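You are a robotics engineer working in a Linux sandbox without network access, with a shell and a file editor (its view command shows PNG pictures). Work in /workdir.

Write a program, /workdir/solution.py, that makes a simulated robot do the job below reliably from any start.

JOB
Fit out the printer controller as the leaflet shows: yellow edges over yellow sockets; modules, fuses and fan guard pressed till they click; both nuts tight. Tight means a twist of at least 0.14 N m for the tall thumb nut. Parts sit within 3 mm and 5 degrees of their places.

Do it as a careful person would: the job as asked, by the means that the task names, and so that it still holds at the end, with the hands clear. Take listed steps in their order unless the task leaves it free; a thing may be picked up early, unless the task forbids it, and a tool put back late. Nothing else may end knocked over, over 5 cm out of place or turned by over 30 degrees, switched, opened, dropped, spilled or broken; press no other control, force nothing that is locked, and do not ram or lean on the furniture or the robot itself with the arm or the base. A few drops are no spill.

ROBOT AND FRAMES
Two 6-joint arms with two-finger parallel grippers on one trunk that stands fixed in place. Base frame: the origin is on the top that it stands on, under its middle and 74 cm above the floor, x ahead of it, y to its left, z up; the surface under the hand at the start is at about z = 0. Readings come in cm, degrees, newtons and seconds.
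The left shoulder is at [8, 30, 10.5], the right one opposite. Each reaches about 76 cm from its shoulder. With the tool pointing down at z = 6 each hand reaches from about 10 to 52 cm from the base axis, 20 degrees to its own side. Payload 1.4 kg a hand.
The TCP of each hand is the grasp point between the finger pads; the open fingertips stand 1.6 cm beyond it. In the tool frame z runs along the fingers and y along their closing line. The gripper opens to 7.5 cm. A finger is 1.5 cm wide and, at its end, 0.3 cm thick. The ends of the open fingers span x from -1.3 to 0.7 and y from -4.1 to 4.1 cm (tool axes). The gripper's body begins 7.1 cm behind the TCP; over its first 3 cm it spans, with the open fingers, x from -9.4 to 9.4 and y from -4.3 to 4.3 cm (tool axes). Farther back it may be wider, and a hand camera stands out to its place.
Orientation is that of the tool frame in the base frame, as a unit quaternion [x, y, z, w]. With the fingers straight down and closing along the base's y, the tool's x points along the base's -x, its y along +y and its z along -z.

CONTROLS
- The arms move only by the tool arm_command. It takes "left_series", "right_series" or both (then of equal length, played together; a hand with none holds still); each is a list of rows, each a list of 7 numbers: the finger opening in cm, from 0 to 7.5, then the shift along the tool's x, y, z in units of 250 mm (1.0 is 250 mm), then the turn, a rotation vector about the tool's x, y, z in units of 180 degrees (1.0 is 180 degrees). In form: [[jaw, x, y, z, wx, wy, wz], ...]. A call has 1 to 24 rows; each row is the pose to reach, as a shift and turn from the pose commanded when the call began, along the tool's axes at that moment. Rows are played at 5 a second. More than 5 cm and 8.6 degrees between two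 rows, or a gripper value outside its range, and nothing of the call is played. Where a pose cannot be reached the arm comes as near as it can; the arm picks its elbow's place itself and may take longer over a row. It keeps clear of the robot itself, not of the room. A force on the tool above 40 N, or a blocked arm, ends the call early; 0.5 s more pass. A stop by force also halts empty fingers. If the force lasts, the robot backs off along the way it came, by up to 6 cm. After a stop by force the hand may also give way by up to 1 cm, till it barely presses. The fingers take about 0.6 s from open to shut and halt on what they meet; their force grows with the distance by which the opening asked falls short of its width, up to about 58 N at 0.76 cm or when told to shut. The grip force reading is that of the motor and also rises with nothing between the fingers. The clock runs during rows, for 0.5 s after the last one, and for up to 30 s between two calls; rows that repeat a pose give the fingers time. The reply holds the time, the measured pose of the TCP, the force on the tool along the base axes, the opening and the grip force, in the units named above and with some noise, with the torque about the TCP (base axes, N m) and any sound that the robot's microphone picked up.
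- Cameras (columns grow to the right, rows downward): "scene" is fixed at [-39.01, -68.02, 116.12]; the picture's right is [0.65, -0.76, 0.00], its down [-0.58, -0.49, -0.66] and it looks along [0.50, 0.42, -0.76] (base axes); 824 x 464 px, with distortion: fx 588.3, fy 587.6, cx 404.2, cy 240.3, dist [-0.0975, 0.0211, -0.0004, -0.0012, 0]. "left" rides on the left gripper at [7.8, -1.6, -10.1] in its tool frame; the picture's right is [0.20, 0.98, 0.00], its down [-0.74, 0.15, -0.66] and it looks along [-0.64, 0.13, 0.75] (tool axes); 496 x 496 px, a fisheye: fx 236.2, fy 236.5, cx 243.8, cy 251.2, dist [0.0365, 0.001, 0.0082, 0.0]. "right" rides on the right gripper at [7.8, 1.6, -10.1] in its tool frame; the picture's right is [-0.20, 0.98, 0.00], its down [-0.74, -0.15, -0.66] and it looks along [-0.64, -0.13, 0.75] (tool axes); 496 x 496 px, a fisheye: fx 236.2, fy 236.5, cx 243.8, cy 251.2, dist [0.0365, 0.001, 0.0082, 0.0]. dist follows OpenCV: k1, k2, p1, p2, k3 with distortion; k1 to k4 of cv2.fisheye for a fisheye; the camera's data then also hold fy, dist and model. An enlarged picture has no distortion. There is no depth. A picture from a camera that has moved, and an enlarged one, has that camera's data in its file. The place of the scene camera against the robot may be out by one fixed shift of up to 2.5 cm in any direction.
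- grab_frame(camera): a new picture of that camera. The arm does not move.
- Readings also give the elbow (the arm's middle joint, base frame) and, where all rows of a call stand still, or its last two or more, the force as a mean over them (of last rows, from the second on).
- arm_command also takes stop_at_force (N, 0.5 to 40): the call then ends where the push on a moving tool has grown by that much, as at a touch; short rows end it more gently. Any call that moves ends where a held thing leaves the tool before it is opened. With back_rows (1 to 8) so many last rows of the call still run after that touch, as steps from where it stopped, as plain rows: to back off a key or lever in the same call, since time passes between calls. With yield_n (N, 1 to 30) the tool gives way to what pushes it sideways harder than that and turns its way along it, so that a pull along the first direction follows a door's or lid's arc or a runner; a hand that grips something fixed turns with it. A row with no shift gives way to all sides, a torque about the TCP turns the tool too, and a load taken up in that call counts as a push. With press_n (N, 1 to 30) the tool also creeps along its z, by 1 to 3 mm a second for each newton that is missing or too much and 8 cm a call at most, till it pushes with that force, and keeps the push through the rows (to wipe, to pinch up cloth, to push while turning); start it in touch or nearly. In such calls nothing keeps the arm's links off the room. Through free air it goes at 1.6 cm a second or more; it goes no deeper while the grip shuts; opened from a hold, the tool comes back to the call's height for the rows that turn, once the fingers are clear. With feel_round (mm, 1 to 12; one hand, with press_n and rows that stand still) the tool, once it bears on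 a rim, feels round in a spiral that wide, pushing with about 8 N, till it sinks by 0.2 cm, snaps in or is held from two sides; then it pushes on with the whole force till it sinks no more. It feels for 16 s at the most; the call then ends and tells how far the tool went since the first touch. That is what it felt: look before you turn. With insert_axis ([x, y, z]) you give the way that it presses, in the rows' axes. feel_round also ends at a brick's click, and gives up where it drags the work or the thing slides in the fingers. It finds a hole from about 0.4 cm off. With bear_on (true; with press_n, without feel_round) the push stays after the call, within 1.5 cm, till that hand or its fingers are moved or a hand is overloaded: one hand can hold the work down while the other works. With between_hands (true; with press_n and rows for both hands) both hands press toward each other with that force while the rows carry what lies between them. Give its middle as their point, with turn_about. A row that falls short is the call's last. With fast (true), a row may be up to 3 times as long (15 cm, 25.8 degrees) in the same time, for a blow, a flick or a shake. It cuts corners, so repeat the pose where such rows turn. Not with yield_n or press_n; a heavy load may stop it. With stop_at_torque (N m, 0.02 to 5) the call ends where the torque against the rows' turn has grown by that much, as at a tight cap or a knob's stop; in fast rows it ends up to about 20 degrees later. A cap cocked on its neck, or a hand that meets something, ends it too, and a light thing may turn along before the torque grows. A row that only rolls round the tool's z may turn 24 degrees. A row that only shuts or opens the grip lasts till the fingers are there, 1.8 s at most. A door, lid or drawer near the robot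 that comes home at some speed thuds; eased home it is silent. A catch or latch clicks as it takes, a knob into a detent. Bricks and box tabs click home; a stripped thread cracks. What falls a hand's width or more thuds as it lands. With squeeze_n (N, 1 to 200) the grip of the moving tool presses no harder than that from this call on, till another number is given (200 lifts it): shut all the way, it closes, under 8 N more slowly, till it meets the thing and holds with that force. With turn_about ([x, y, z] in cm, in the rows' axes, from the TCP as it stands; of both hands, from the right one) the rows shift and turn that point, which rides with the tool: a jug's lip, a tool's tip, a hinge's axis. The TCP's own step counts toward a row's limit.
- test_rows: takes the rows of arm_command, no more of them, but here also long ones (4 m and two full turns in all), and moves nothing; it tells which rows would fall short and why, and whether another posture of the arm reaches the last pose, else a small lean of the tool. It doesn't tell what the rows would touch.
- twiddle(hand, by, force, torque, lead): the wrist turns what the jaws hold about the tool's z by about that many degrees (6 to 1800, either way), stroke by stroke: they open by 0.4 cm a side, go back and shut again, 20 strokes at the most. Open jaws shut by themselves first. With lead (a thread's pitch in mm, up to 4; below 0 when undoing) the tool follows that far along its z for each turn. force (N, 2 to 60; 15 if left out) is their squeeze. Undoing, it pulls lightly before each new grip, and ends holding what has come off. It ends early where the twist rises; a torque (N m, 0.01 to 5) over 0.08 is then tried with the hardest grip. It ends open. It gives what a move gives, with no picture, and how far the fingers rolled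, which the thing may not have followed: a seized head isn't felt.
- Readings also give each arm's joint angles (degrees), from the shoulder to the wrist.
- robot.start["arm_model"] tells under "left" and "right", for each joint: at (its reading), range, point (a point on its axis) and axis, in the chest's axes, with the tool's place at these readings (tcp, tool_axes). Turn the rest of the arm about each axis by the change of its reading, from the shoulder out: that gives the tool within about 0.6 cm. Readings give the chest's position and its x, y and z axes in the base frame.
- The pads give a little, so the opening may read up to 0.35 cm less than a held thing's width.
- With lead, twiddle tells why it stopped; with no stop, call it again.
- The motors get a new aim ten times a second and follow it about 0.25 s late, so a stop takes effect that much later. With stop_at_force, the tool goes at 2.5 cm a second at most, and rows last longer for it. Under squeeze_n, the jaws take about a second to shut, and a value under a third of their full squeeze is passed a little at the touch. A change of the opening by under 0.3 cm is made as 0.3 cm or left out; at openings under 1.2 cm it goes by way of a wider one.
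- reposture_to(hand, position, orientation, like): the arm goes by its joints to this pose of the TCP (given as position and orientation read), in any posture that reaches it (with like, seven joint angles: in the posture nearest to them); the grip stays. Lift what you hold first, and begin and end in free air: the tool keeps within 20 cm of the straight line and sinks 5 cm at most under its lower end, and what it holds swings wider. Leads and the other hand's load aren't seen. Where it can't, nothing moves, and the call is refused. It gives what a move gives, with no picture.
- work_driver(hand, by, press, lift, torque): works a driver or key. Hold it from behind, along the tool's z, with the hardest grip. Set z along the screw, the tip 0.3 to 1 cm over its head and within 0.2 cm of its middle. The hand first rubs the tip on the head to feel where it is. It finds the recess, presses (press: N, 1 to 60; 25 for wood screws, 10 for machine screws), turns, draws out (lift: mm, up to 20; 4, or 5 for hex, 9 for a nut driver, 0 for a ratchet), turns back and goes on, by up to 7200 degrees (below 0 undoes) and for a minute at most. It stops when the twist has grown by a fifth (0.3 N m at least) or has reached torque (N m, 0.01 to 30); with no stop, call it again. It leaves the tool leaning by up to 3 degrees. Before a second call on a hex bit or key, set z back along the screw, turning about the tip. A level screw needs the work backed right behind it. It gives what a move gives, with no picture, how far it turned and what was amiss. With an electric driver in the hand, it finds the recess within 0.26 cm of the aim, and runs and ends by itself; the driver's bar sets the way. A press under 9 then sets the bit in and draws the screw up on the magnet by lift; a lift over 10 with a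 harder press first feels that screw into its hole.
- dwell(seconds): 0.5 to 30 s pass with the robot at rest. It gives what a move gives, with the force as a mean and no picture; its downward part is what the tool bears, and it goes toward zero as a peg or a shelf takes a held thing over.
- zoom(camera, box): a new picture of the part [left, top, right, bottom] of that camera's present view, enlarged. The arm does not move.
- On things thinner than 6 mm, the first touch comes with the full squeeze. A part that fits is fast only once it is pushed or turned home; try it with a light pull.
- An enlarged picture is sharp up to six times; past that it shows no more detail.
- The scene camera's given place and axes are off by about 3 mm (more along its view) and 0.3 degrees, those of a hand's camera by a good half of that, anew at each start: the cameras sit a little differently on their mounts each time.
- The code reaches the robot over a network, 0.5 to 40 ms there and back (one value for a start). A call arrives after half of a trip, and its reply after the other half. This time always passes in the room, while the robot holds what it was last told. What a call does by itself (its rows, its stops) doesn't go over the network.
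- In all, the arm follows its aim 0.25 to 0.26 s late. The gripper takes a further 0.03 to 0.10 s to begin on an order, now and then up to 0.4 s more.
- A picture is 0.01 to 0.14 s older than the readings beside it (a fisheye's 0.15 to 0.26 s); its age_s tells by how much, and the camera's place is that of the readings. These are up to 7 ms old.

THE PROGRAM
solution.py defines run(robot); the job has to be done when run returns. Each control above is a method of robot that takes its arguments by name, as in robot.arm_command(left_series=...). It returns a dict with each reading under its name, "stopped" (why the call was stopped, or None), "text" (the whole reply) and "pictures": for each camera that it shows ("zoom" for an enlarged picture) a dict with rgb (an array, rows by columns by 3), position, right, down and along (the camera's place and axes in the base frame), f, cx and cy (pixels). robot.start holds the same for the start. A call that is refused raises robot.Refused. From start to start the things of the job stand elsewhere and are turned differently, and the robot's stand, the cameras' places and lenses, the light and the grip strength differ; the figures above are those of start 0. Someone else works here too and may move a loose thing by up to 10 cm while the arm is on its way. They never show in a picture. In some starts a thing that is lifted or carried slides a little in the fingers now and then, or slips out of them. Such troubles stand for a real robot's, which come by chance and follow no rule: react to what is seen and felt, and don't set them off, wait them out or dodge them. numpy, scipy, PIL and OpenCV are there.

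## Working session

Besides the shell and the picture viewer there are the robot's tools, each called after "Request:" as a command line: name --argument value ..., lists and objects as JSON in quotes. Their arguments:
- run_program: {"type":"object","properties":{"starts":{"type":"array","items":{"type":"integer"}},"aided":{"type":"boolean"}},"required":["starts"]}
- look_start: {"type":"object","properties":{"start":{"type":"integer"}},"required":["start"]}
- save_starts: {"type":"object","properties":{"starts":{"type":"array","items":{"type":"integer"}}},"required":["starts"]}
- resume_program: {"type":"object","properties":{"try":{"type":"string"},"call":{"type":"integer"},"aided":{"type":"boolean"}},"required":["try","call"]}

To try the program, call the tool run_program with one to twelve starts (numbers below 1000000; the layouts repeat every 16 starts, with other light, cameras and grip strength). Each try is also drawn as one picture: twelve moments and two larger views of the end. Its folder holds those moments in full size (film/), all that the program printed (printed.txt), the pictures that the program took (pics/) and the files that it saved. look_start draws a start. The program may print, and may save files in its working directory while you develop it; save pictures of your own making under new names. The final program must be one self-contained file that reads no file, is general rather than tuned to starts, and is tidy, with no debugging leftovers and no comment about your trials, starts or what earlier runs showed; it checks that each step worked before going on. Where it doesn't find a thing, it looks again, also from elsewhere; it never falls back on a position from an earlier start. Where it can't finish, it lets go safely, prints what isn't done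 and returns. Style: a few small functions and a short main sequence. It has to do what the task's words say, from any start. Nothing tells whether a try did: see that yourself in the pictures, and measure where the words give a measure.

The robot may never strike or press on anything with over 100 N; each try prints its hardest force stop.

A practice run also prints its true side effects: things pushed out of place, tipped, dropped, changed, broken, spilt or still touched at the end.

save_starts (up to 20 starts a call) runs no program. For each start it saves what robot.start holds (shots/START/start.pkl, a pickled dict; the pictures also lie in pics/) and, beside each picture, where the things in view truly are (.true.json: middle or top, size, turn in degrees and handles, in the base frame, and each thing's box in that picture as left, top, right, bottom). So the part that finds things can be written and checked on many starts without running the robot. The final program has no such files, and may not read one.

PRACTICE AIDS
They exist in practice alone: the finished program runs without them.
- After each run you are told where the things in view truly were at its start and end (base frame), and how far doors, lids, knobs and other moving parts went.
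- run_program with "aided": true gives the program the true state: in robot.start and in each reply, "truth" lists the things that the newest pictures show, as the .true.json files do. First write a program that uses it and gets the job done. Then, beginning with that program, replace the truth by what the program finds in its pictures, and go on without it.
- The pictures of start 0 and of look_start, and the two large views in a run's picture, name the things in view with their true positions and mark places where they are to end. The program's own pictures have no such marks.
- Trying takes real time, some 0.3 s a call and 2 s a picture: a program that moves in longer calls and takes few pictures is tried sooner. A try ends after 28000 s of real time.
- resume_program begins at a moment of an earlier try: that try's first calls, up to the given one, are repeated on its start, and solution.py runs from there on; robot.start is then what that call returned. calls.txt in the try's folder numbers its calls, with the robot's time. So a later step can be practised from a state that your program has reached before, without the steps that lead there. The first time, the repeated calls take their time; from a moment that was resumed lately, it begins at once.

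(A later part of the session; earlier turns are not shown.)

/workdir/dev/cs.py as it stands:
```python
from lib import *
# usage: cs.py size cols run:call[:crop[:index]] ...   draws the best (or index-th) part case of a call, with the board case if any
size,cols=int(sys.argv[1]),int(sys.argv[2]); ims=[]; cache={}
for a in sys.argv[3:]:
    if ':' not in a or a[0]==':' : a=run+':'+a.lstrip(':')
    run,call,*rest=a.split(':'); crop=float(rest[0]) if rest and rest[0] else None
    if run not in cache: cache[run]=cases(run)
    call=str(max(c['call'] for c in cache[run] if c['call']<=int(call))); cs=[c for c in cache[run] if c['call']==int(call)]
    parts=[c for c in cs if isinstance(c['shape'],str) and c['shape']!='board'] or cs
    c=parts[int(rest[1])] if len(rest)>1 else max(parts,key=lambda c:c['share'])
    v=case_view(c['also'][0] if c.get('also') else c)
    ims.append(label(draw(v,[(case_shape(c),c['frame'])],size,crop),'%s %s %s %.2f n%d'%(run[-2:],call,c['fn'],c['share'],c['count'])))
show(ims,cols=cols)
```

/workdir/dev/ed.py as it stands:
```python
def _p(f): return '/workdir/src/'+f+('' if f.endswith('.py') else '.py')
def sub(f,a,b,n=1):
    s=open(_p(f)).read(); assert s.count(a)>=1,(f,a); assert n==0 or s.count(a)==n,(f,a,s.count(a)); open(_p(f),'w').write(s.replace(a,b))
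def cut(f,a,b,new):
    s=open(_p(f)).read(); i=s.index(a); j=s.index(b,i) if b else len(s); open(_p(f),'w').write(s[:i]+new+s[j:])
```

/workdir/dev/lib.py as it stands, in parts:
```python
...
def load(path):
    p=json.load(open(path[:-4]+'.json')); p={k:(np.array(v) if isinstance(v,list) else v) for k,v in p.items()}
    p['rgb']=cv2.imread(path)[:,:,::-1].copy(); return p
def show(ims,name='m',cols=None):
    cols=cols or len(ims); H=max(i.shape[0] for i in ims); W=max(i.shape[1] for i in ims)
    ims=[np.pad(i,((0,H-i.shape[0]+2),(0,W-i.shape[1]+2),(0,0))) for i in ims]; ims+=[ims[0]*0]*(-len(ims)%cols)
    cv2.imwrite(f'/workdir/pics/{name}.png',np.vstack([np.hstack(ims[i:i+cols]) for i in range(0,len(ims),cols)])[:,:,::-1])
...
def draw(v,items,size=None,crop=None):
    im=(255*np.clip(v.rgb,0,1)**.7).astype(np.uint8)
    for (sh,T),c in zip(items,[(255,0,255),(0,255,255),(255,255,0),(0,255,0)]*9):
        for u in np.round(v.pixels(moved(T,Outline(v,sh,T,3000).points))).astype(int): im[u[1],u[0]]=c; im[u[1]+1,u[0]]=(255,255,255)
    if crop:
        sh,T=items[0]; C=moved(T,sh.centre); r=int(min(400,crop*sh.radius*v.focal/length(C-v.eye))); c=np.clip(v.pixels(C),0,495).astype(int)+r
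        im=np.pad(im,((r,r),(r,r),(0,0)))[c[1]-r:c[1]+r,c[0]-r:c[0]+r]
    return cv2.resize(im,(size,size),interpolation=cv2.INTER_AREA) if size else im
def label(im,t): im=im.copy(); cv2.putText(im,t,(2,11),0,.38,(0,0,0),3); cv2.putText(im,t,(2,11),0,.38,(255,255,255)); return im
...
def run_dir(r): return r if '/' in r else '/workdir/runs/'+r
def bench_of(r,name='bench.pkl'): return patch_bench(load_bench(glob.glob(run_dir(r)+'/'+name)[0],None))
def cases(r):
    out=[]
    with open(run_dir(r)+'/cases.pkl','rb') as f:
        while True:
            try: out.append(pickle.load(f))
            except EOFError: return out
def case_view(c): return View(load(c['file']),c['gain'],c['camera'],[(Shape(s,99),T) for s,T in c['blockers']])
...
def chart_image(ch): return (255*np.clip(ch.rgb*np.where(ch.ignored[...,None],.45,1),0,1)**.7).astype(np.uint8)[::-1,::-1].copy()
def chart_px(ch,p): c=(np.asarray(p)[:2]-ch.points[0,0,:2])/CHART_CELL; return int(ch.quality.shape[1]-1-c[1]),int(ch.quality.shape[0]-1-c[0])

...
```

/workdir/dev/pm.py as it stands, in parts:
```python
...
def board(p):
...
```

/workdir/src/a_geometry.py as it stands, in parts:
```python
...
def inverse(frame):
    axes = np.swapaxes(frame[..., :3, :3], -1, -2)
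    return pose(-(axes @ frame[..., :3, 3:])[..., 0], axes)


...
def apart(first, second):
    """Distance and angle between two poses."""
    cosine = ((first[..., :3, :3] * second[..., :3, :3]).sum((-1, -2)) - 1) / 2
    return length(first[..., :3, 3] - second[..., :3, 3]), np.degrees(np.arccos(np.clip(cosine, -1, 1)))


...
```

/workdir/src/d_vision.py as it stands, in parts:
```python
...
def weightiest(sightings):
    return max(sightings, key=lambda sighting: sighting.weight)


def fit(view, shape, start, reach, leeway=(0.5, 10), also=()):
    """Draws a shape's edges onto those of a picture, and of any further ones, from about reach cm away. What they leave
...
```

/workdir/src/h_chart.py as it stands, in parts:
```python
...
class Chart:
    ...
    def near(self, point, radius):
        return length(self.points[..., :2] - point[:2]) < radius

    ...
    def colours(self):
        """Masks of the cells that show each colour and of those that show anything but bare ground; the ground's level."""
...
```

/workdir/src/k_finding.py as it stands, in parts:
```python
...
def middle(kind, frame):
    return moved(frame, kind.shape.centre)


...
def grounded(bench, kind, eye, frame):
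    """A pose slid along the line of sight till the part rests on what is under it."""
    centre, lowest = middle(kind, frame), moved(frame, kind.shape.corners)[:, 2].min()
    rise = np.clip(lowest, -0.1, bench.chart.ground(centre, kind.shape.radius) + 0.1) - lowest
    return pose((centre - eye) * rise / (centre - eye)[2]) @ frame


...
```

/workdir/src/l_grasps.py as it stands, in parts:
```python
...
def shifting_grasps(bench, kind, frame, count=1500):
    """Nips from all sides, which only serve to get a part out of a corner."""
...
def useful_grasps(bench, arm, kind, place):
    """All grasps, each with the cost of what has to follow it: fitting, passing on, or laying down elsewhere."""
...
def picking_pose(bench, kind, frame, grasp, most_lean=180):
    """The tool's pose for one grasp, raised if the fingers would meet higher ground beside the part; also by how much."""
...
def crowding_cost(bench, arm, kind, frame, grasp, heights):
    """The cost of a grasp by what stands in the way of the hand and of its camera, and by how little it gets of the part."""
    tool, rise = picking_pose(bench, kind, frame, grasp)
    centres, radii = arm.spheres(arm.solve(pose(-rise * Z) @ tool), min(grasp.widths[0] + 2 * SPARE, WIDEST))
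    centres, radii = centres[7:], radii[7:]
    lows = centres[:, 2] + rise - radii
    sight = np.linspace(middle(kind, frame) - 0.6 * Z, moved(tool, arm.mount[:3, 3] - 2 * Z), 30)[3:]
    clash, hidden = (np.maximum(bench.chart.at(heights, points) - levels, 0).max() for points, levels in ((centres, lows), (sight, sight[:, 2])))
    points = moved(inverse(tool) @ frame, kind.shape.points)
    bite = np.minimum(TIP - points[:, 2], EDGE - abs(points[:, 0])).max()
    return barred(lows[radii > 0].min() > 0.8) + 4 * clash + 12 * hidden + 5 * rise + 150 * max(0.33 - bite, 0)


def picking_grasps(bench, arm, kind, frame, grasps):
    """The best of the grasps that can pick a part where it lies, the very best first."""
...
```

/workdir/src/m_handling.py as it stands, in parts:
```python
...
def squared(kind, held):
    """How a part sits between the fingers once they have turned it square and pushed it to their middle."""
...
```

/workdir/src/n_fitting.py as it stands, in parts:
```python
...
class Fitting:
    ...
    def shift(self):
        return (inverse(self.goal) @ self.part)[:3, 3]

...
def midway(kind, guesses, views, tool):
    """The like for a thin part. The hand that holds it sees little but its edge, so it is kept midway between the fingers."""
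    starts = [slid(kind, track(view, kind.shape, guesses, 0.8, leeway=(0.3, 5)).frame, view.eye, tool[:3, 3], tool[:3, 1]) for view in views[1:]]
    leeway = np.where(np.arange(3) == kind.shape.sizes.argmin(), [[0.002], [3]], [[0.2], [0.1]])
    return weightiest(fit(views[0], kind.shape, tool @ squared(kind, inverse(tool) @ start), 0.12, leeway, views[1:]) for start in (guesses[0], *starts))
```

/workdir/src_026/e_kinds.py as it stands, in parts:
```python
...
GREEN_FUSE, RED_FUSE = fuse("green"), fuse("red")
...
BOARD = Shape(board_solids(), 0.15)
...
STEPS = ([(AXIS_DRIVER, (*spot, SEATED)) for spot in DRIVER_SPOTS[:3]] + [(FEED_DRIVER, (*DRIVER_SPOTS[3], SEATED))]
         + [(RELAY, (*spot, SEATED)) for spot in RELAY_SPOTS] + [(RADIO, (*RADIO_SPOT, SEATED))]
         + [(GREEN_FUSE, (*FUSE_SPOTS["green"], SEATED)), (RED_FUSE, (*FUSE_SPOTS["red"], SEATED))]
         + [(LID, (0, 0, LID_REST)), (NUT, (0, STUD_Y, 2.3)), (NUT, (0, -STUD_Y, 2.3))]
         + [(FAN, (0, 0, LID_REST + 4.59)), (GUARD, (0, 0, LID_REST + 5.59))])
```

```bash
cd /workdir/dev; export OMP_NUM_THREADS=1 OPENBLAS_NUM_THREADS=1; python - <<'EOF'
from ed import *
sub('n_fitting','''    return weightiest(fit(views[0], kind.shape, tool @ squared(kind, inverse(tool) @ start), 0.12, leeway, views[1:]) for start in (guesses[0], *starts))
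''','''    kept = weightiest(fit(views[0], kind.shape, tool @ squared(kind, inverse(tool) @ start), 0.12, leeway, views[1:]) for start in (guesses[0], *starts))
    free = fit(views[0], kind.shape, kept.frame, 0.05, (0.2, 3), views[1:])
    return weightiest([kept, free]) if apart(free.frame, kept.frame)[0] < 0.11 else kept
''')
EOF
sed -i 's/out\[:9\]/out[:5]/' q3.py; python q3.py 68 78 72 65 | sed 's/  */ /g'; cd ..; dev/lg 027_start64 647 771 2 140 | head -70
```

```text
65 green fuse
 605 0.43/0.42 [-0.34 0.06 2.73]/[-0.34 0.07 2.73] 5
 610 0.45/0.41 [-0.28 0.01 2.71]/[-0.29 0.02 2.68] 4
 615 0.43/0.43 [-0.3 0.01 2.73]/[-0.29 0.01 2.73] 4
 618 0.44/0.44 [-0.31 0.07 2.72]/[-0.31 0.07 2.72] 4
 624 0.49/0.48 [-0.35 0.06 2.69]/[-0.35 0.07 2.69] 6
65 red fuse
 662 0.42/0.51 [0.46 0. 2.95]/[0.43 0.12 2.96] -1
 667 0.58/0.59 [0.41 0.06 2.98]/[0.41 0.06 2.98] -0
 672 0.55/0.55 [0.42 0.06 2.96]/[0.42 0.07 2.96] -1
 675 0.54/0.54 [0.42 0.03 2.99]/[0.42 0.03 2.99] -1
 679 0.56/0.50 [0.43 0.05 2.97]/[0.46 0. 2.98] -1
68 green fuse
 678 0.40/0.26 [0.08 0.09 3.4 ]/[ 0.26 -0.23 3.46] -11
 683 0.45/0.31 [0.09 0.08 3.4 ]/[ 0.25 -0.24 3.5 ] -11
 687 0.44/0.31 [0.07 0.08 3.41]/[ 0.26 -0.27 3.52] -11
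 690 0.43/0.31 [0.06 0.09 3.43]/[ 0.38 -0.55 3.63] -11
 693 0.43/0.31 [0.08 0.07 3.41]/[ 0.39 -0.52 3.57] -11
68 red fuse
 
72 green fuse
 580 0.53/0.54 [0.89 0.07 3.02]/[0.89 0.07 3.02] -25
 584 0.56/0.55 [0.88 0.03 3.04]/[0.88 0.03 3.04] -24
 587 0.56/0.56 [0.88 0.03 3.03]/[0.88 0.04 3.03] -24
 593 0.57/0.57 [0.88 0.07 2.98]/[0.88 0.07 2.98] -25
72 red fuse
 633 0.46/0.46 [-0.04 0.09 3.39]/[-0.04 0.07 3.38] -12
 638 0.47/0.45 [-0.01 -0.02 3.38]/[ 0.01 -0.02 3.4 ] -12
 643 0.55/0.50 [-0.06 0. 3.38]/[ 0.07 -0.18 3.39] -11
 648 0.56/0.39 [-0.04 0.03 3.34]/[ 0.17 -0.38 3.4 ] -11
 652 0.56/0.41 [-0.06 0.02 3.37]/[ 0.1 -0.41 3.49] -11
78 green fuse
 543 0.52/0.31 [-0.02 0.01 2.36]/[ 0.76 -0.64 2.67] -1
 548 0.52/0.37 [-0. 0. 2.33]/[ 0.93 -0.72 2.72] -1
 553 0.56/0.36 [-0.01 0.01 2.33]/[ 0.98 -0.72 2.71] -1
 557 0.53/0.30 [-0.01 0.01 2.33]/[ 0.93 -0.66 2.69] -1
 560 0.56/0.41 [-0.05 0.01 2.41]/[ 1.38 -1.06 2.98] -1
78 red fuse
 931 0.53/0.36 [0.19 0.01 2.26]/[ 0.11 -0.01 2.3 ] -3
 936 0.47/0.48 [ 0.15 -0. 2.24]/[ 0.15 -0.01 2.24] -2
 941 0.45/0.45 [ 0.2 -0. 2.22]/[ 0.2 -0. 2.22] -4
 944 0.38/0.38 [ 0.18 -0.01 2.24]/[ 0.17 -0.01 2.24] -3
 948 0.46/0.42 [ 0.22 -0.01 2.23]/[ 0.17 -0.01 2.15] -4
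647 miss [0. -.04 -.06] [.1 -.8 -.3] v2 held [-.60 -.01 5.15 z(-.01 -.01 -1.00)]
647 DONE 7
647 STEP 8
647 inspect left red fuse [31.25 13.5 .6]
648 r 23 j1.20 g1.20 f0 p [26.45 -40.09 23.95] F [0 1 0]
649 l 14 j2.86 g2.88 f0 p [31.18 14.35 11.33] F [-2 1 -2]
651 = identify (red fuse, [32.27 12.46 .09 z(-.80 .56 .20)])
652 l 13 j3.27 g3.28 f0 p [30.04 15.85 10.15] F [-1 1 0]
653 l 13 j3.27 g3.28 f0 p [31.13 13.45 5.4] F [0 0 2]
653 take_hold left red fuse [32.27 12.46 .09 z(-.80 .56 .20)] 1.88
655 l 7 j3.27 g3.28 f0 p [31.44 13.66 4.19] F [-2 0 1]
657 l 7 j3.27 g3.28 f0 p [31.25 13.46 2.45] F [0 0 1]
658 l 6 j3.27 g3.28 f0 p [31.29 13.62 2.35] F [-3 1 0]
659 l 2 j.00 g.00 f44 p [31.26 13.55 2.35] F [-1 1 0]
660 l 2 j3.27 g3.28 f0 p [31.31 13.64 2.36] F [0 -1 0]
661 l 6 j3.27 g3.28 f0 p [31.28 13.27 2.09] F [1 0 1]
662 l 6 j3.27 g3.28 f0 p [31.18 13.43 2.13] F [2 0 1]
663 l 2 j.00 g.40 f58 p [31.37 13.21 2.31] F [1 -1 4]
664 l 2 j.00 g.40 f58 p [31.37 13.22 2.31] F [1 0 3]
665 l 2 j3.27 g3.28 f0 p [31.16 13.45 2.21] F [-2 1 0]
666 l 7 j3.27 g3.28 f0 p [31.58 14.03 5.96] F [0 0 -1]
666 SETBACK the fingers didnt meet a part
666 take_stock
666 inspect left red fuse [31.52 12.99 .48]
667 l 8 j3.27 g3.28 f0 p [30.04 13.73 11.38] F [2 -1 0]
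669 = identify (red fuse, [32.85 14.09 .34 z(-.80 .61 -.01)])
670 l 10 j3.38 g3.28 f0 p [32.76 16.51 4.81] F [0 -1 1]
670 take_hold left red fuse [32.85 14.09 .34 z(-.80 .61 -.01)] 1.98
672 l 8 j3.38 g3.28 f0 p [32.05 15.36 2.9] F [-2 0 0]
673 l 6 j3.38 g3.28 f0 p [32.02 15.63 2.95] F [0 0 0]
674 l 2 j.00 g.00 f44 p [32.01 15.64 2.92] F [-2 1 0]
675 l 2 j3.38 g3.40 f0 p [32.01 15.65 2.96] F [-2 0 0]
676 l 6 j3.38 g3.40 f0 p [31.91 15.24 2.67] F [3 0 0]
677 l 6 j3.38 g3.40 f0 p [31.95 15.4 2.77] F [-2 0 0]
678 l 2 j.00 g.00 f45 p [31.99 15.4 2.74] F [-3 0 0]
679 l 2 j3.38 g3.40 f0 p [32.02 15.37 2.79] F [-2 0 1]
680 l 6 j3.38 g3.40 f0 p [31.78 15.01 2.43] F [0 0 1]
681 l 6 j3.38 g3.40 f0 p [31.75 15.1 2.48] F [-1 1 0]
682 l 2 j.00 g.00 f45 p [31.71 15.15 2.5] F [-2 1 0]
683 l 2 j3.38 g3.40 f0 p [31.69 15.19 2.51] F [-1 0 1]
684 l 7 j3.38 g3.40 f0 p [32.82 16.91 5.97] F [2 -1 0]
684 SETBACK the fingers didnt meet a part
684 take_stock
684 inspect left red fuse [32.1 14.66 .54]
685 l 11 j3.38 g3.40 f0 p [31.86 15.35 12.28] F [2 -1 1]
687 = identify (red fuse, [33.75 13.41 .39 z(-.80 .60 .02)])
688 l 18 j3.27 g3.40 f0 p [27.75 16.55 11.28] F [1 -1 1]
689 l 17 j3.27 g3.40 f0 p [32.26 12.78 5.29] F [0 0 1]
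689 take_hold left red fuse [33.75 13.41 .39 z(-.80 .60 .02)] 1.88
691 l 7 j3.27 g3.40 f0 p [32.51 13.1 4.25] F [0 0 1]
693 l 7 j3.27 g3.40 f0 p [32.88 13.31 2.64] F [-1 0 0]
694 l 6 j3.27 g3.40 f0 p [32.83 13.34 2.55] F [0 0 1]
695 l 2 j.00 g.00 f45 p [32.83 13.36 2.53] F [0 0 0]
696 l 2 j3.27 g3.28 f0 p [32.69 13.35 2.49] F [0 0 -1]
697 l 6 j3.27 g3.28 f0 p [32.98 13.53 2.31] F [0 0 -1]
698 l 6 j3.27 g3.28 f0 p [32.91 13.51 2.31] F [0 0 0]
699 l 2 j.00 g.00 f44 p [32.87 13.54 2.34] F [0 0 0]
700 l 2 j3.27 g3.28 f0 p [32.81 13.54 2.36] F [-2 1 0]
701 l 6 j3.27 g3.28 f0 p [33.08 13.73 1.96] F [0 1 1]
702 l 6 j3.27 g3.28 f0 p [32.97 13.61 1.97] F [-2 0 2]
703 l 2 j.00 g1.12 f58 p [33.12 13.5 2.] F [-1 1 3]
704 l 2 j.00 g1.12 f58 p [33.12 13.5 2.] F [-1 0 3]
705 l 2 j3.27 g3.24 f0 p [32.99 13.59 1.96] F [-1 1 -1]
706 l 7 j3.27 g3.24 f0 p [32.53 13.18 5.97] F [1 -1 -2]
706 SETBACK the fingers didnt meet a part
706 take_stock
706 inspect left red fuse [32.99 13.97 .61]
707 l 7 j3.27 g3.24 f0 p [33.06 12.99 12.93] F [0 1 -1]
709 = identify (red fuse, [34.14 12.71 .53 z(-.83 .56 .02)])
710 l 18 j3.30 g3.24 f0 p [33.52 12.67 5.29] F [-1 1 1]
```

```bash
cd /workdir/dev; export OMP_NUM_THREADS=1 OPENBLAS_NUM_THREADS=1; cat ../src/h_chart.py; cat > q4.py <<'EOF'
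from lib import *
b=bench_of(sys.argv[1],'bench%s_*'%sys.argv[2]); ch=b.chart; p=np.array(eval(sys.argv[3])); r=int(sys.argv[4]) if sys.argv[4:] else 40
im=chart_image(ch); x,y=chart_px(ch,p); lv=ch.colours['level'][::-1,::-1]
crop=lambda a: cv2.resize(a[max(y-r,0):y+r,max(x-r,0):x+r],None,fx=200/r,fy=200/r,interpolation=cv2.INTER_NEAREST)
g=lambda a,s: np.repeat((np.clip(a/s,0,1)*255).astype(np.uint8)[...,None],3,2)
print(np.unique(lv[y-10:y+10,x-10:x+10].round(2)))
show([crop(im),crop(g(lv,2)),crop(g(ch.relief[::-1,::-1],3))]+[cv2.resize(load(f)['rgb'],(400,400)) for c in sys.argv[5:] for f in glob.glob(run_dir(sys.argv[1])+'/my/%04d_*'%int(c))[:1]],cols=3)
EOF
ls ../runs/027_start64/my | sed -n 200,203p; python q4.py 027_start64 8 "(32.3,12.5)" 40 650 656 671
```

```text
# ---------------------------------------------------------------- a chart of the bench top

CHART_CELL, CHART_COARSE = 0.25, 4
FAR = 51.5  # where tall things may begin
CHANNELS = ("blue", "red", "green", "yellow", "teal", "dull")


def disc(radius):
    return (length(grid(2 * int(radius / CHART_CELL) + 1, CHART_CELL)) <= radius).astype(np.uint8)


def disc_sum(image, radius):
    """The square cm of something within a radius of each cell."""
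    return cv2.filter2D(image.astype(np.float32), -1, disc(radius) * CHART_CELL ** 2)


def opened(mask, radius):
    """A mask without what is too narrow for a disc."""
    return cv2.morphologyEx(mask.astype(np.uint8), cv2.MORPH_OPEN, disc(radius)) > 0


def sight_quality(eye, points):
    """Above 1 where a camera is near and steep enough over points to show small parts."""
    rays = eye - points
    return 90 * rays[..., 2] ** 2 / length(rays) ** 3


class Chart:
    """The bench as seen from above, pieced together from wide pictures."""

    def __init__(self):
        x, y = np.meshgrid(np.arange(1, 65, CHART_CELL), np.arange(-74, 74, CHART_CELL), indexing="ij")
        self.points = np.dstack([x, y, np.full(x.shape, 0.6)])
        self.rgb, self.quality = np.full(self.points.shape, MAT, np.float32), np.zeros(x.shape)
        (self.ignored, self.plate), self.relief = np.zeros((2, *x.shape), bool), np.zeros(x.shape)

    def within(self, frame, *sizes):
        return (abs(moved(inverse(frame), self.points)[..., :2]) < np.divide(sizes, 2)).all(-1)

    def mark(self, shape, board, leaflet):
        """Notes where the fixed things are, and how high the board's shape stands in and next to each cell."""
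        self.plate, relief, eye = self.within(board, 17, 25), np.zeros(self.relief.shape), 2000 * Z
        relief[self.plate] = eye[2] * (1 - shape.cast(eye, moved(inverse(board), self.points[self.plate] * (1, 1, 0)) - eye)[0])
        self.relief = cv2.dilate(np.maximum(relief, 0), np.ones((3, 3)))
        self.ignored = self.within(board, 12.4, 17.4) | self.within(board, 3, 21.2) | self.near(np.zeros(3), 7)
        for side in (1, -1):
            self.ignored |= self.within(pose((6, 30 * side, 0)), 9, 22)
        if leaflet is not None:
            self.ignored |= self.within(leaflet @ pose(14 * X), 29, 43.5)
        self.forget_colours()

    def add(self, view):
        coarse = self.points[::CHART_COARSE, ::CHART_COARSE]
        shown = view.shows(coarse) & (angle_between(coarse - view.eye, view.camera[:3, 2]) < 57)
        shown = np.kron(cv2.erode(shown.astype(np.uint8), np.ones((3, 3))), np.ones((CHART_COARSE,) * 2))
        quality = sight_quality(view.eye, self.points) * shown
        newer = quality > np.clip(0.8 * self.quality, 0.4, 1.5)
        self.rgb[newer], self.quality[newer] = view.sample(view.pixels(self.points), 1)[newer], quality[newer]
        self.forget_colours()

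    def near(self, point, radius):
        return length(self.points[..., :2] - point[:2]) < radius

    def clear(self, point, radius):
        self.rgb[self.near(point, radius)] = MAT
        self.forget_colours()

    def forget_colours(self):
        self.__dict__.pop("colours", None)

    def colours(self):
        """Masks of the cells that show each colour and of those that show anything but bare ground; the ground's level."""
        alike = dict(zip(COLOURS, np.moveaxis(likeness(self.rgb, RANGES), -1, 0)))
        pink = opened(disc_sum(alike["pink"] > 0.3, 1) > 1.5, 2).astype(np.uint8)
        if pink.any():
            cv2.fillConvexPoly(pink, cv2.boxPoints(cv2.minAreaRect(cv2.findNonZero(pink))).round().astype(int), 1)
        pad = disc_sum(pink, 1.1) > 0.01
        alike["red"] = np.maximum(alike["red"], alike["pink"] * ~pad)
        ground = np.max([alike["mat"], alike["wood"], alike["pink"] * pad], 0)
        alike["dull"] = np.max([alike[name] for name in ("dark", "grey", "light")], 0)
        found = {name: (alike[name] > 0.4) & (alike[name] > ground) & ~self.ignored for name in (*CHANNELS, "board")}
        bright = np.any([found[name] for name in CHANNELS[:-1]], 0)
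        found["dull"] = opened(found["dull"] & ~bright & ~self.plate, 0.4)
        found["thing"] = bright | opened((ground < 0.15) & ~self.ignored & ~self.plate, 0.4)
        bulky = opened((disc_sum(found["thing"], 1.5) > 2.5) | (self.quality == 0) & ~self.ignored, 3)
        found["tall"] = bulky & (self.points[..., 0] > FAR) & (disc_sum(found["teal"], 14) < 4)
        return found | {"pad": pad, "level": np.maximum(self.relief, 0.6 * (disc_sum(pink, 0.4) > 0.01))}

    def peaks(self, image, blur, least):
        """A mask of the peaks of a blurred image."""
        image = cv2.GaussianBlur(image.astype(np.float32), (0, 0), blur / CHART_CELL)
        return (image >= cv2.dilate(image, np.ones((13, 13)))) & (image > least)

    def spots(self, kind):
        """Points where something of a kind may lie, the likeliest first."""
        shown, (telling, size) = self.colours, next(iter(kind.looks.items()))
        crowding = (disc_sum(shown["thing"], 5) - disc_sum(shown["thing"], 3.2)) / 46 * (kind is not LID)
        cells = self.peaks(shown["thing"], 0.8, 0.2) & (crowding < 0.4)
        for name in kind.looks.keys() - {"dull"}:
            cells |= self.peaks(shown[name], 0.45 * np.sqrt(kind.looks[name] + 0.3), 0.06)
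        misfits = {name: (np.sqrt(abs(disc_sum(shown[name], 2.5))) - np.sqrt(kind.looks.get(name, 0))) ** 2 for name in CHANNELS}
        misfits["dull"] = np.where(self.plate, np.minimum(misfits["dull"], 0.6), misfits["dull"] / (1 if telling == "dull" else 3))
        misfit = sum(misfits.values()) + crowding * (8 if telling == "dull" else 2) + (length(self.points - 25 * X) / 55) ** 4
        cells &= (misfit < 6.5) & (abs(self.points[..., 1]) < 72) & (disc_sum(shown["tall"], 2) < 0.1)
        return self.points[cells][np.argsort(misfit[cells])]

    def at(self, image, points):
        cells = np.round((points[..., :2] - self.points[0, 0, :2]) / CHART_CELL).astype(int).clip(0, np.array(image.shape) - 1)
        return image[cells[..., 0], cells[..., 1]]

    def lane(self, y):
        """How far the far end of the bench is free of tall things, to either side of a y."""
        ys = self.points[0, :, 1]
        shut = np.r_[ys[0], ys[(self.colours["tall"] & (self.points[..., 0] < 63)).any(0)], ys[-1]]
        return np.array([shut[shut <= y].max(initial=ys[0]), shut[shut >= y].min(initial=ys[-1])])

    def room(self):
        """How far each cell is from all but open ground."""
        taken = self.colours["thing"] | self.colours["pad"] | self.ignored | self.plate | (self.quality == 0)
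        return cv2.distanceTransform((~taken).astype(np.uint8), cv2.DIST_L2, 5) * CHART_CELL

    def ground(self, point, radius):
        """The height of the highest thing that a part may rest on about a point."""
        return self.colours["level"][self.near(point, radius)].max(initial=0)

    def heights(self, but, radius):
        """How high what lies in each cell may be, but for what is within a radius of a point."""
        things = self.colours["thing"] & ~self.near(but, radius)
        large = opened(disc_sum(things, 1) > 1.5, 3.2)
        return np.max([self.relief, 1.7 * things, 3.4 * large, 6.3 * (large & self.colours["teal"])], 0)
245_zoom.png
251_zoom.json
251_zoom.png
254_zoom.json
[0.   0.4  1.56]
```

View /workdir/pics/m.png

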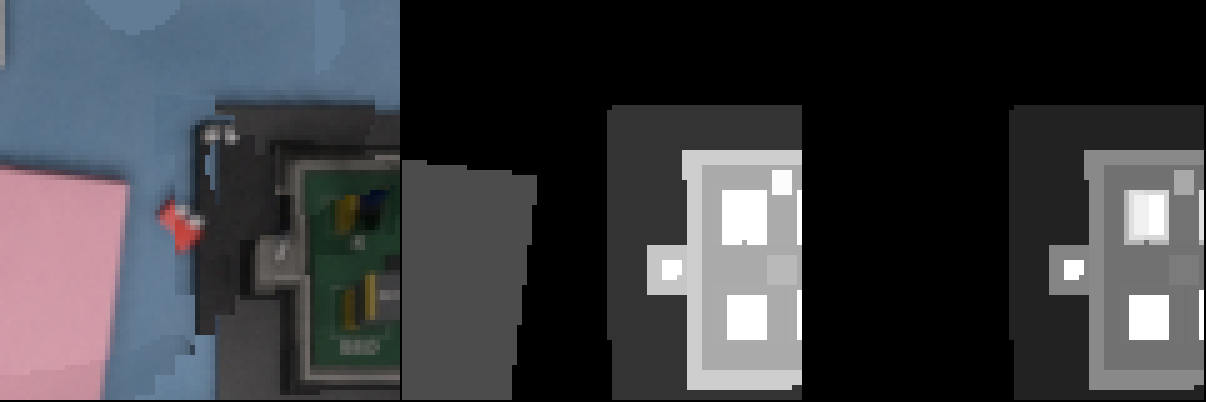

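```bash
cd /workdir/dev; export OMP_NUM_THREADS=1 OPENBLAS_NUM_THREADS=1; cat ../src/j_survey.py; python cs.py 330 4 027_start64:651 :654 :656 :669 :671 :687 :692 :709; ls ../runs/027_start64 | grep -v bench; ./lg 027_start64 0 56 'board|calib|offs|chart' 170 | head -20
```

```text
# ---------------------------------------------------------------- getting to know the bench

JOINT_PLAY, OFFSET_SPREAD = (0.12, 0.12, 0.12, 0.2, 0.2, 0.2), (0.45, 0.55, 0.3, 3, 1.5, 2.5)  # degrees


def board_shape(bench):
    """The board with all that has been fitted to it."""
    return board_with(tuple(bench.fitted))


@functools.cache
def board_with(steps):
    solids = [solid for kind, place in steps for solid in placed(pose(place), kind.shape.solids)]
    return Shape(BOARD.solids + solids, 0.15)


def calibrate(bench, arm, sighting, focus):
    """Takes a sighting of the board in, and finds the board's pose and the arms' errors that explain all so far."""
    seen = inverse(arm.tool) @ sighting.frame @ pose(focus)
    play = to_twist(inverse(arm.tool @ seen) @ arm.tool_at(arm.motors + np.diag(JOINT_PLAY)) @ seen)
    noise = np.linalg.cholesky(play.T @ play + np.diag(np.repeat([0.05, 0.003], 3) ** 2))
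    arm.sightings.append((arm.motors, seen, pose(focus), np.linalg.inv(noise)))

    def misses(values):
        bench.board, result = pose((*values[:2], 0)) @ turn(Z, values[2]), []
        for each, errors in zip(bench.arms, values[3:].reshape(2, 9)):
            each.offsets, each.shift = errors[:6], errors[6:]
            result += [each.offsets / OFFSET_SPREAD, (each.tool_at(each.chain.rest) - each.chain.rest_tool)[:3, 3] / 0.22]
            if each.sightings:
                motors, sights, foci, weights = map(np.array, zip(*each.sightings))
                result += list((weights @ to_twist(inverse(bench.board @ foci) @ each.tool_at(motors) @ sights)[..., None])[..., 0])
        return np.concatenate(result)

    board = sighting.frame if bench.board is None else bench.board
    start = np.r_[board[:2, 3], swing(Z, X, board[:3, 0]), np.ravel([(*each.offsets, *each.shift) for each in bench.arms])]
    misses(least_squares(misses, start + 1e-3, loss="soft_l1", f_scale=2, xtol=1e-4).x)


def sweep(bench, until=lambda: False):
    """Takes wide pictures, each from where it shows the most that is still unseen, till the chart is whole."""
    chart = bench.chart
    points, unseen = chart.points[::12, ::12], lambda: (chart.quality[::12, ::12] < 1) & ~chart.ignored[::12, ::12]
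    for arm in bench.arms:
        bench.park(arm.other)
        distance, rival = (length(points[..., :2] - each.chain.points[0, :2]) for each in (arm, arm.other))
        own = (distance < rival + 8) & (distance > 9) & (distance < 66)
        for _ in range(6):
            wanted = points[own & unseen()]
            if until() or len(wanted) < 12:
                break
            tools = bench.viewpoints(arm, wanted, (26, 44))
            cameras = tools @ arm.mount
            local = unit(moved(inverse(cameras), wanted))
            shown = (local[..., 2] > 0.58) & (local[..., 1] < 0.4 * abs(local[..., 0]) - 0.2)
            gains = (shown & (sight_quality(cameras[:, None, :3, 3], wanted) > 1.1)).sum(1)
            if gains.max(initial=0) < 8:
                break
            bench.go_to_best(arm, tools, -gains / (6 + bench.effort(arm, tools)))
            chart.add(bench_view(bench, arm))


def bench_view(bench, arm):
    """A wide picture, less what the leaflet and the hands' loads hide."""
    view = arm.wide_view()
    view.blockers += [(each.load.shape, each.part) for each in bench.arms if each.load]
    return view if bench.leaflet is None else view.behind(LEAFLET, bench.leaflet)


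def rough_board(bench):
    """The middle of the greenest patch of the chart, if that can be the circuit board."""
    green = disc_sum(bench.chart.colours["board"] & (bench.chart.points[..., 0] < FAR - 5), 8)
    return bench.chart.points[green > 0.97 * green.max()].mean(0) if green.max() > 30 else None


def sight_board(bench, arm, centre):
    view = arm.close_view(centre, 16)
    guesses = pose((*centre[:2], 0)) @ turns(36) if bench.board is None else [bench.board]
    seen = track(view, BOARD, guesses, 7, leeway=(3, 8), tries=4)
    starts = [seen.frame @ nudge for nudge in (np.eye(4), pose(0.5 * Y), pose(-0.5 * Y))]
    seen = max((fit(view, BOARD, start, 0.3, (1, 4)) for start in starts), key=lambda sighting: sighting.weight)
    if seen.share > 0.4:
        calibrate(bench, arm, seen, (0, 0, PCB_TOP))
    return seen.share > 0.4


def study_board(bench, arm, centre, views=4):
    """Looks at the board in postures that differ as much as may be."""
    bench.park(arm.other)
    postures, good = [], 0
    while good < views and len(postures) < 3 * views:
        centre = centre if bench.board is None else bench.board[:3, 3]
        tools = bench.viewpoints(arm, centre, (22, 36))
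        novelty = np.min([length(arm.solve(tools) - earlier) for earlier in postures] + [np.full(len(tools), 90)], 0)
        bench.go_to_best(arm, tools, bench.effort(arm, tools) - novelty / 18)
        postures.append(arm.motors)
        good += sight_board(bench, arm, centre)
    if good < 2:
        raise Setback("the board can't be made out")


def find_leaflet(bench):
    """It stands somewhere behind the board."""
    centre = moved(bench.board, (25, 0, 10))
    arm = bench.nearest(centre)
    bench.park(arm.other)
    for _ in range(4):
        eyes = (20, centre[1], 38) + bench.random.normal(size=(3000, 3)) * (5, 10, 4)
        tools = frame_along(centre - eyes, bench.random.normal(size=(3000, 3)), eyes) @ turn(X, -28) @ inverse(arm.mount)
        tools = tools[(arm.slack(tools) > 5) & (length(eyes - centre) > 42)]
        tools = tools[bench.gaps(arm, arm.solve(tools), bench.fixtures(CRUISE) + arm.other.solids()) > 2]
        bench.go_to_best(arm, tools, bench.effort(arm, tools))
        view = arm.close_view(centre, 40)
        guesses = pose(centre - LEAFLET.centre * (1, 0, 0) - centre[2] * Z) @ turn(Z, np.arange(-12, 13, 4))
        seen = fit(view, LEAFLET, track(view, LEAFLET, guesses, 16, leeway=(8, 10), tries=3).frame, 1.5, (8, 10))
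        if seen.share > 0.35 and abs(seen.frame[2, 3]) < 2 and angle_between(seen.frame[:3, 2], Z) < 8:
            bench.leaflet = pose((*seen.frame[:2, 3], 0)) @ turn(Z, swing(Z, Y, seen.frame[:3, 1]))
            return


def chart_anew(bench):
    bench.chart, bench.notes = Chart(), []
    bench.chart.mark(board_shape(bench), bench.board, bench.leaflet)
    sweep(bench)


def first_look(bench, pictures):
    for arm in bench.arms:
        bench.chart.add(arm.view(pictures[arm.side]))
        arm.find_fingers()


def get_bearings(bench):
    if rough_board(bench) is None:
        sweep(bench, lambda: rough_board(bench) is not None)
    centre = rough_board(bench)
    if centre is None:
        raise Setback("the board isn't to be seen")
    for arm in (bench.nearest(centre), bench.nearest(centre).other):
        study_board(bench, arm, centre)
    find_leaflet(bench)
    chart_anew(bench)
calls.txt
cases.pkl
film
film.png
log.txt
moves.pkl
my
pics
printed.txt
solution.py
11 study_board right [27.93 -.85 .6]
13 ~ track board <[29.82 1.31 1.19 z(-.10 -.04 .99)] .57>
13 ~ fit board <[29.82 1.31 1.19 z(-.10 -.04 .99)] .56>
13 ~ fit board <[29.83 1.29 1.18 z(-.10 -.04 .99)] .56>
15 ~ track board <[28.90 .31 .10 z(.00 .00 1.00)] .65>
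15 ~ fit board <[28.90 .31 .10 z(.00 .00 1.00)] .65>
15 ~ fit board <[28.92 -.43 .08 z(-.00 .00 1.00)] .32>
17 ~ track board <[29.11 .22 .21 z(.01 -.00 1.00)] .43>
17 ~ fit board <[29.11 .22 .20 z(.01 -.00 1.00)] .42>
17 ~ fit board <[29.11 .22 .21 z(.01 -.00 1.00)] .42>
19 ~ track board <[29.10 .61 .45 z(.00 -.01 1.00)] .62>
19 ~ fit board <[29.10 .61 .45 z(.00 -.01 1.00)] .62>
19 ~ fit board <[29.10 .21 .48 z(.00 -.01 1.00)] .30>
19 study_board left [27.93 -.85 .6]
23 ~ track board <[28.68 -.83 1.40 z(.06 .06 1.00)] .48>
23 ~ fit board <[28.68 -.84 1.40 z(.06 .06 1.00)] .48>
23 ~ fit board <[28.68 -.83 1.40 z(.06 .06 1.00)] .48>
23 ~ fit board <[28.68 -.84 1.40 z(.06 .06 1.00)] .48>
25 ~ track board <[29.28 .22 .10 z(.00 -.01 1.00)] .47>
25 ~ fit board <[29.28 .22 .10 z(.00 -.01 1.00)] .47>
```

View /workdir/pics/m.png

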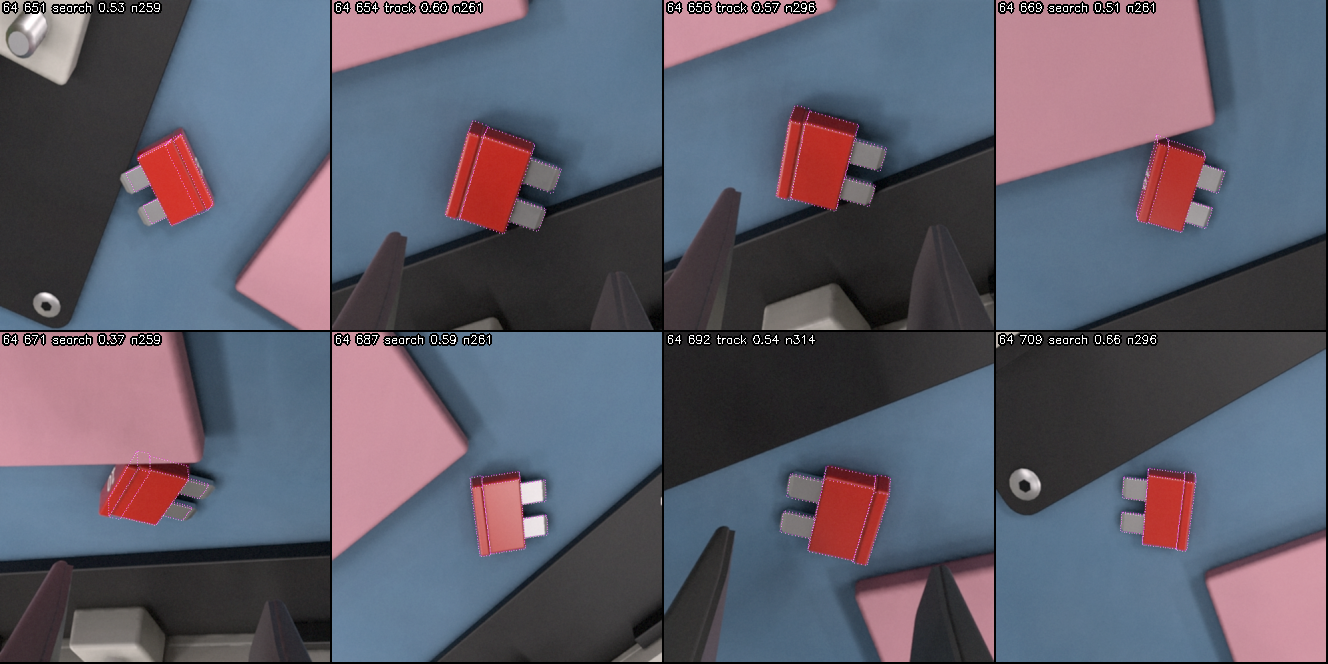

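```bash
cd /workdir/dev; export OMP_NUM_THREADS=1 OPENBLAS_NUM_THREADS=1; grep -n -A14 "def board_solids" ../src/c_models.py; cat > q5.py <<'EOF'
from lib import *
run='027_start64'; b=bench_of(run,'bench8_*'); C=cases(run); ims=[]; print(b.board[:2,3],[ (a.offsets.round(1),a.shift.round(2)) for a in b.arms])
opts={a:useful_grasps(b,a,*STEPS[8]) for a in b.arms}
for call in (651,654,656,669,687,709):
    c=max([c for c in C if c['call']==call and c['shape']=='red fuse'],key=lambda c:c['share']); v=case_view(c)
    ims.append(label(draw(v,[(BOARD,b.board)],330,None),str(call)))
    f=grounded(b,RED_FUSE,v.eye,c['frame']); print(call,middle(RED_FUSE,c['frame']),middle(RED_FUSE,f))
    if call in (651,669,687,709):
        for a in b.arms:
            g=picking_grasps(b,a,RED_FUSE,f,opts[a]+shifting_grasps(b,RED_FUSE,f))
            if len(g.costs): print('  ',a.side,g.costs[:3],'rise %.2f'%picking_pose(b,RED_FUSE,f,g[:1])[1],g.widths[0])
show(ims,cols=3)
EOF
python q5.py
```

```text
81:def board_solids():
82-    """The plate with its tray and circuit board; the origin is under the plate's middle."""
83-    solids = [box(0, 0, 16, 24, 0, 0.4, "dark", 0.6), box(0, 0, 10, 15, 0.4, PCB_TOP, "board")]
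84-    for side in (1, -1):
85-        solids += [box(side * 5.56, 0, 0.3, 16.42, 0.4, 1.62, "light"), box(0, side * 8.06, 11.42, 0.3, 0.4, 1.62, "light"),
86-                   box(0, side * 9.16, 2, 1.9, 0.4, 1.56, "light", 0.2), rod(0, side * STUD_Y, 0.55, 1.56, 3.07, "grey")]
87-    for spots, *sizes in ((DRIVER_SPOTS, 1.27, 8, 8), (RELAY_SPOTS, 1.0, 6, 4), ([RADIO_SPOT], 2.0, 7, 7)):
88-        solids += [solid for spot in spots for solid in module_sockets(*spot, *sizes)]
89-    solids += [solid for colour, spot in FUSE_SPOTS.items() for solid in socket(*spot, 0.66, 2.0, colour, 0.165)]
90-    solids += [rod(4.3, y, 0.65, PCB_TOP, 1.98, "light") for y in (-3.6, 0, 3.6)]
91-    return solids + [box(-0.2, y, 1.0, 1.2, PCB_TOP, 1.455, "dark") for y in (0, 3.6)]
[29.23  0.01] [(array([ 0.3,  0.2, -0. , -0.2,  3. , -4.3]), array([-0.21, -0.68, -0.19])), (array([-0. ,  0.3,  0. ,  4.5,  1. ,  2.4]), array([ 1.95, -0.19, -0.48]))]
651 [32.11 13.07 -1.01] [31.52 12.99  0.28]
   left [36.96 40.97 47.93] rise 0.50 1.875
   right [41.49 41.59 42.13] rise 0.00 2.0847806034011365
654 [31.58 12.91  0.5 ] [31.58 12.91  0.5 ]
656 [31.69 13.07  0.39] [31.69 13.07  0.39]
669 [32.1  14.66  0.34] [32.1  14.66  0.34]
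   left [37.12 37.86 42.57] rise 0.00 1.972954143818039
   right [38.15 48.9  50.73] rise 0.29 1.875
687 [33.1  14.1   0.76] [32.99 13.97  0.41]
   left [15.06 15.62 25.4 ] rise 0.18 1.875
   right [15.21] rise 0.18 1.875
709 [33.36 13.23  0.56] [33.36 13.23  0.56]
   left [5.93] rise 0.00 1.9
   right [20.14] rise 0.00 1.875
```

View /workdir/pics/m.png

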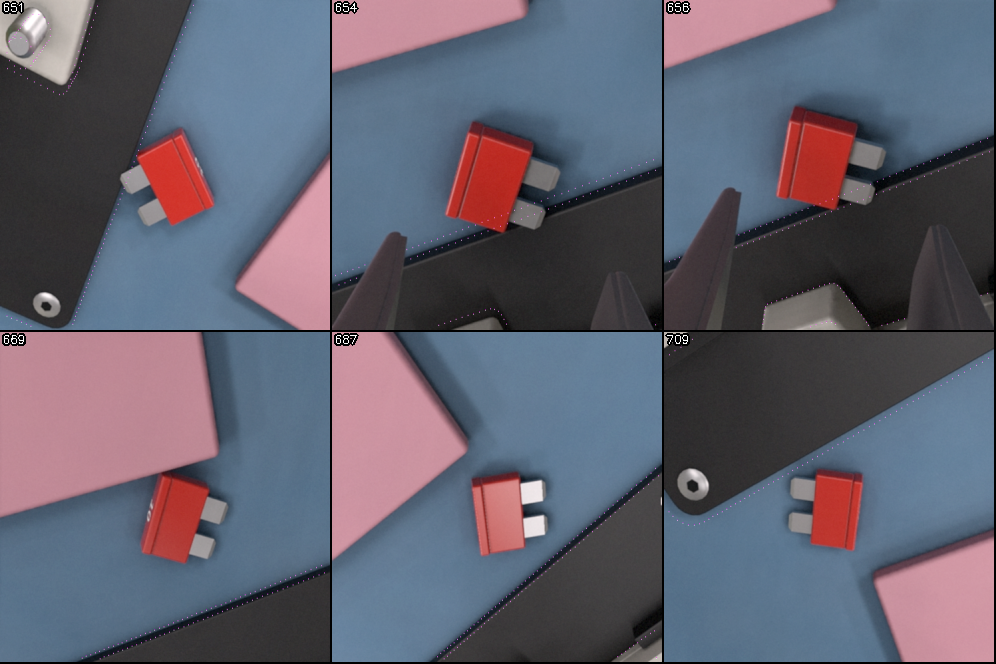

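```bash
cd /workdir/dev; export OMP_NUM_THREADS=1 OPENBLAS_NUM_THREADS=1; python - <<'EOF'
from ed import *
sub('h_chart','''        """The height of the highest thing that a part may rest on about a point."""
        return self.colours["level"][self.near(point, radius)].max(initial=0)''','''        """The height that a part with its middle over a point may rest at: on what is under that, or across the
        board's tall things within its radius."""
        level = self.colours["level"]
        return level[self.near(point, 0.3) | self.near(point, radius) & (level > 1)].max(initial=0)''')
sub('l_grasps','150 * max(0.33 - bite, 0)','250 * max(0.33 - bite, 0)')
EOF
python q5.py; ./lg 027_start64 449 556 1 120; ./lg 027_start73 455 480 2 190
```

```text
[29.23  0.01] [(array([ 0.3,  0.2, -0. , -0.2,  3. , -4.3]), array([-0.21, -0.68, -0.19])), (array([-0. ,  0.3,  0. ,  4.5,  1. ,  2.4]), array([ 1.95, -0.19, -0.48]))]
651 [32.11 13.07 -1.01] [31.52 12.99  0.28]
   left [40.71 40.74 40.84] rise 0.30 2.051145452543949
   right [41.49 41.59 42.13] rise 0.00 2.0847806034011365
654 [31.58 12.91  0.5 ] [31.58 12.91  0.5 ]
656 [31.69 13.07  0.39] [31.69 13.07  0.39]
669 [32.1  14.66  0.34] [32.1  14.66  0.34]
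   left [37.12 42.57 48.33] rise 0.00 1.972954143818039
   right [41.1  48.62 50.33] rise 0.00 2.103792468544142
687 [33.1  14.1   0.76] [32.99 13.97  0.41]
   left [15.24 15.62 31.88] rise 0.18 1.875
   right [15.39] rise 0.18 1.875
709 [33.36 13.23  0.56] [33.4  13.31  0.38]
   left [38.89 43.33 44.16] rise 0.27 1.875
   right [45.62 46.47 47.28] rise 0.00 2.0653366927732666
449 miss [-.03 .02 -.05] [-.3 .4 -.1] v2
449 STEP 6
449 inspect left radio [33.5 26.5 .6]
453 = identify (radio, [33.79 26.31 .72
468 miss [.25 .28 2.27] [.3 -.2 .5] v2
473 miss [-.01 .14 .96] [.1 1. -.4] v2
478 miss [-.02 -0. .89] [-.2 -0. .1] v2
481 miss [.04 -.05 .51] [-.4 -.3 .2] v2
482 l 6 press_n 15, feel_round 2 j.00 g2.72 f58 p [25.92 -1.64 3.94] F [0 -3 10] the left tool went since the first touc
487 miss [.05 -.03 .57] [0. -.7 -.7] v2
490 miss [-.07 -.01 1.34] [.4 -.1 -.7] v2
495 miss [-.26 -.03 .83] [-.1 .5 .3] v2
498 miss [0. -.02 .95] [.3 -0. -.1] v2
501 miss [.1 -.03 .56] [-0. -.4 .2] v2
502 l 6 press_n 15, feel_round 2 j.00 g2.72 f58 p [26.1 -1.57 3.95] F [-1 -3 12] the left tool went since the first touc
507 miss [.32 -.07 .65] [.3 -.4 -.4] v2
510 miss [.26 .06 1.31] [.8 -.2 -.4] v2
515 miss [-.17 -.05 .9] [.6 .4 -.4] v2
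520 miss [-.01 .03 .93] [-.5 .2 -.1] v2
523 miss [-.13 .2 .61] [-.5 .1 .1] v2
524 l 6 press_n 15, feel_round 2 j.00 g2.72 f58 p [25.64 -1.45 4.] F [0 -2 10] the left tool went since the first touch
529 miss [-.31 .13 .61] [-.8 .8 0.] v2
532 miss [-.6 .1 1.3] [-1. 1.8 -.2] v2
537 miss [-.13 -.08 .85] [.4 -.1 -.3] v2
541 miss [-.06 .03 .85] [-.4 .5 .2] v2
544 miss [-.02 -.03 .61] [-1. .2 .5] v2
545 l 6 press_n 15, feel_round 2 j.00 g2.72 f58 p [25.94 -1.58 3.94] F [-1 -3 12] the left tool went since the first tou
550 miss [.18 -.28 .72] [-.3 .1 -.3] v2
551 SETBACK it doesnt go in
553 hand_over left (-2.60, -1.90, 1.53)
553 lay_down left
455 r 2 j.00 g1.79 f56 p [21.46 -17.13 2.7] F [1 1 0] head pan, tilt [-19.3, 51.4]
456 r 7 j.00 g1.79 f56 p [21.45 -17.23 6.18] F [1 0 -1] head pan, tilt [-19.3, 51.4]
457 hand_over right (-2.40, 1.80, 1.53)
458 r 19 j.00 g1.79 f56 p [37.3 5.57 16.55] F [0 -1 1] head pan, tilt [-19.3, 51.4]
459 r 18 j.00 g1.79 f56 p [32.45 14.38 16.47] F [-1 -2 1] head pan, tilt [-19.3, 51.4]
461 l 19 j3.27 g3.24 f0 p [28.71 21.42 17.44] F [-1 0 0] head pan, tilt [-19.3, 51.4]
461 take_hold left relay [33.20 14.30 15.60 z(-.16 .99 .05)] 1.87
463 l 7 j3.27 g3.24 f0 p [30. 19. 16.61] F [0 1 1] head pan, tilt [-19.3, 51.4]
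465 l 7 j3.27 g3.24 f0 p [31.02 17.44 16.27] F [1 0 -1] head pan, tilt [-19.3, 51.4]
466 l 6 j3.27 g3.24 f0 p [31.04 17.49 16.34] F [1 1 -1] head pan, tilt [-19.3, 51.4]
467 l 2 j.00 g2.34 f56 p [31.02 17.54 16.35] F [1 0 -1] head pan, tilt [-19.3, 51.4]
468 l 2 j.00 g2.34 f57 p [31.02 17.54 16.35] F [2 0 -1] head pan, tilt [-19.3, 51.4]
469 r 2 j2.86 g1.87 f0 p [32.49 14.38 16.45] F [-2 -1 1] head pan, tilt [-19.3, 51.4]
470 r 2 j2.86 g1.87 f0 p [32.49 14.38 16.45] F [0 -1 1] head pan, tilt [-19.3, 51.4]
471 r 8 j2.86 g1.91 f0 p [31.14 12.85 16.74] F [0 6 1] head pan, tilt [-19.3, 51.4] | stopped in row 4 (right hand) the force on the tool passed its limit at 58 N (the readings are from afte
471 SETBACK stopped in row 4 (right hand) the force on the tool passed its limit at 58 N (the readings are from after the stop) (hand on the other arm)
471 take_stock
472 l 2 j.00 g2.42 f56 p [29.47 16.4 16.65] F [2 -10 -1] head pan, tilt [-19.3, 51.4]
474 r 15 j2.86 g1.87 f0 p [32.73 12.05 17.1] F [0 -2 0] head pan, tilt [-19.3, 51.4] | stopped in row 3 (right hand) the force on the tool passed its limit at 46 N (the readings are from aft
474 SETBACK stopped in row 3 (right hand) the force on the tool passed its limit at 46 N (the readings are from after the stop) (hand on the other arm)
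474 take_stock
475 l 2 j.00 g1.79 f55 p [29.64 16.2 17.15] F [-1 2 0] head pan, tilt [-19.3, 51.4]
477 r 15 j2.86 g2.85 f0 p [47.17 -24.31 21.39] F [0 0 -2] head pan, tilt [-19.3, 51.4]
478 r 14 j2.86 g2.85 f0 p [27.79 -40.19 21.96] F [0 0 0] head pan, tilt [-19.3, 51.4]
479 l 14 j.00 g1.79 f56 p [34.1 4.22 12.27] F [-2 1 -1] head pan, tilt [-19.3, 51.4]
480 l 13 j.00 g1.79 f56 p [31.61 1.33 7.58] F [0 2 0] head pan, tilt [-19.3, 51.4]
480 post_watcher
```

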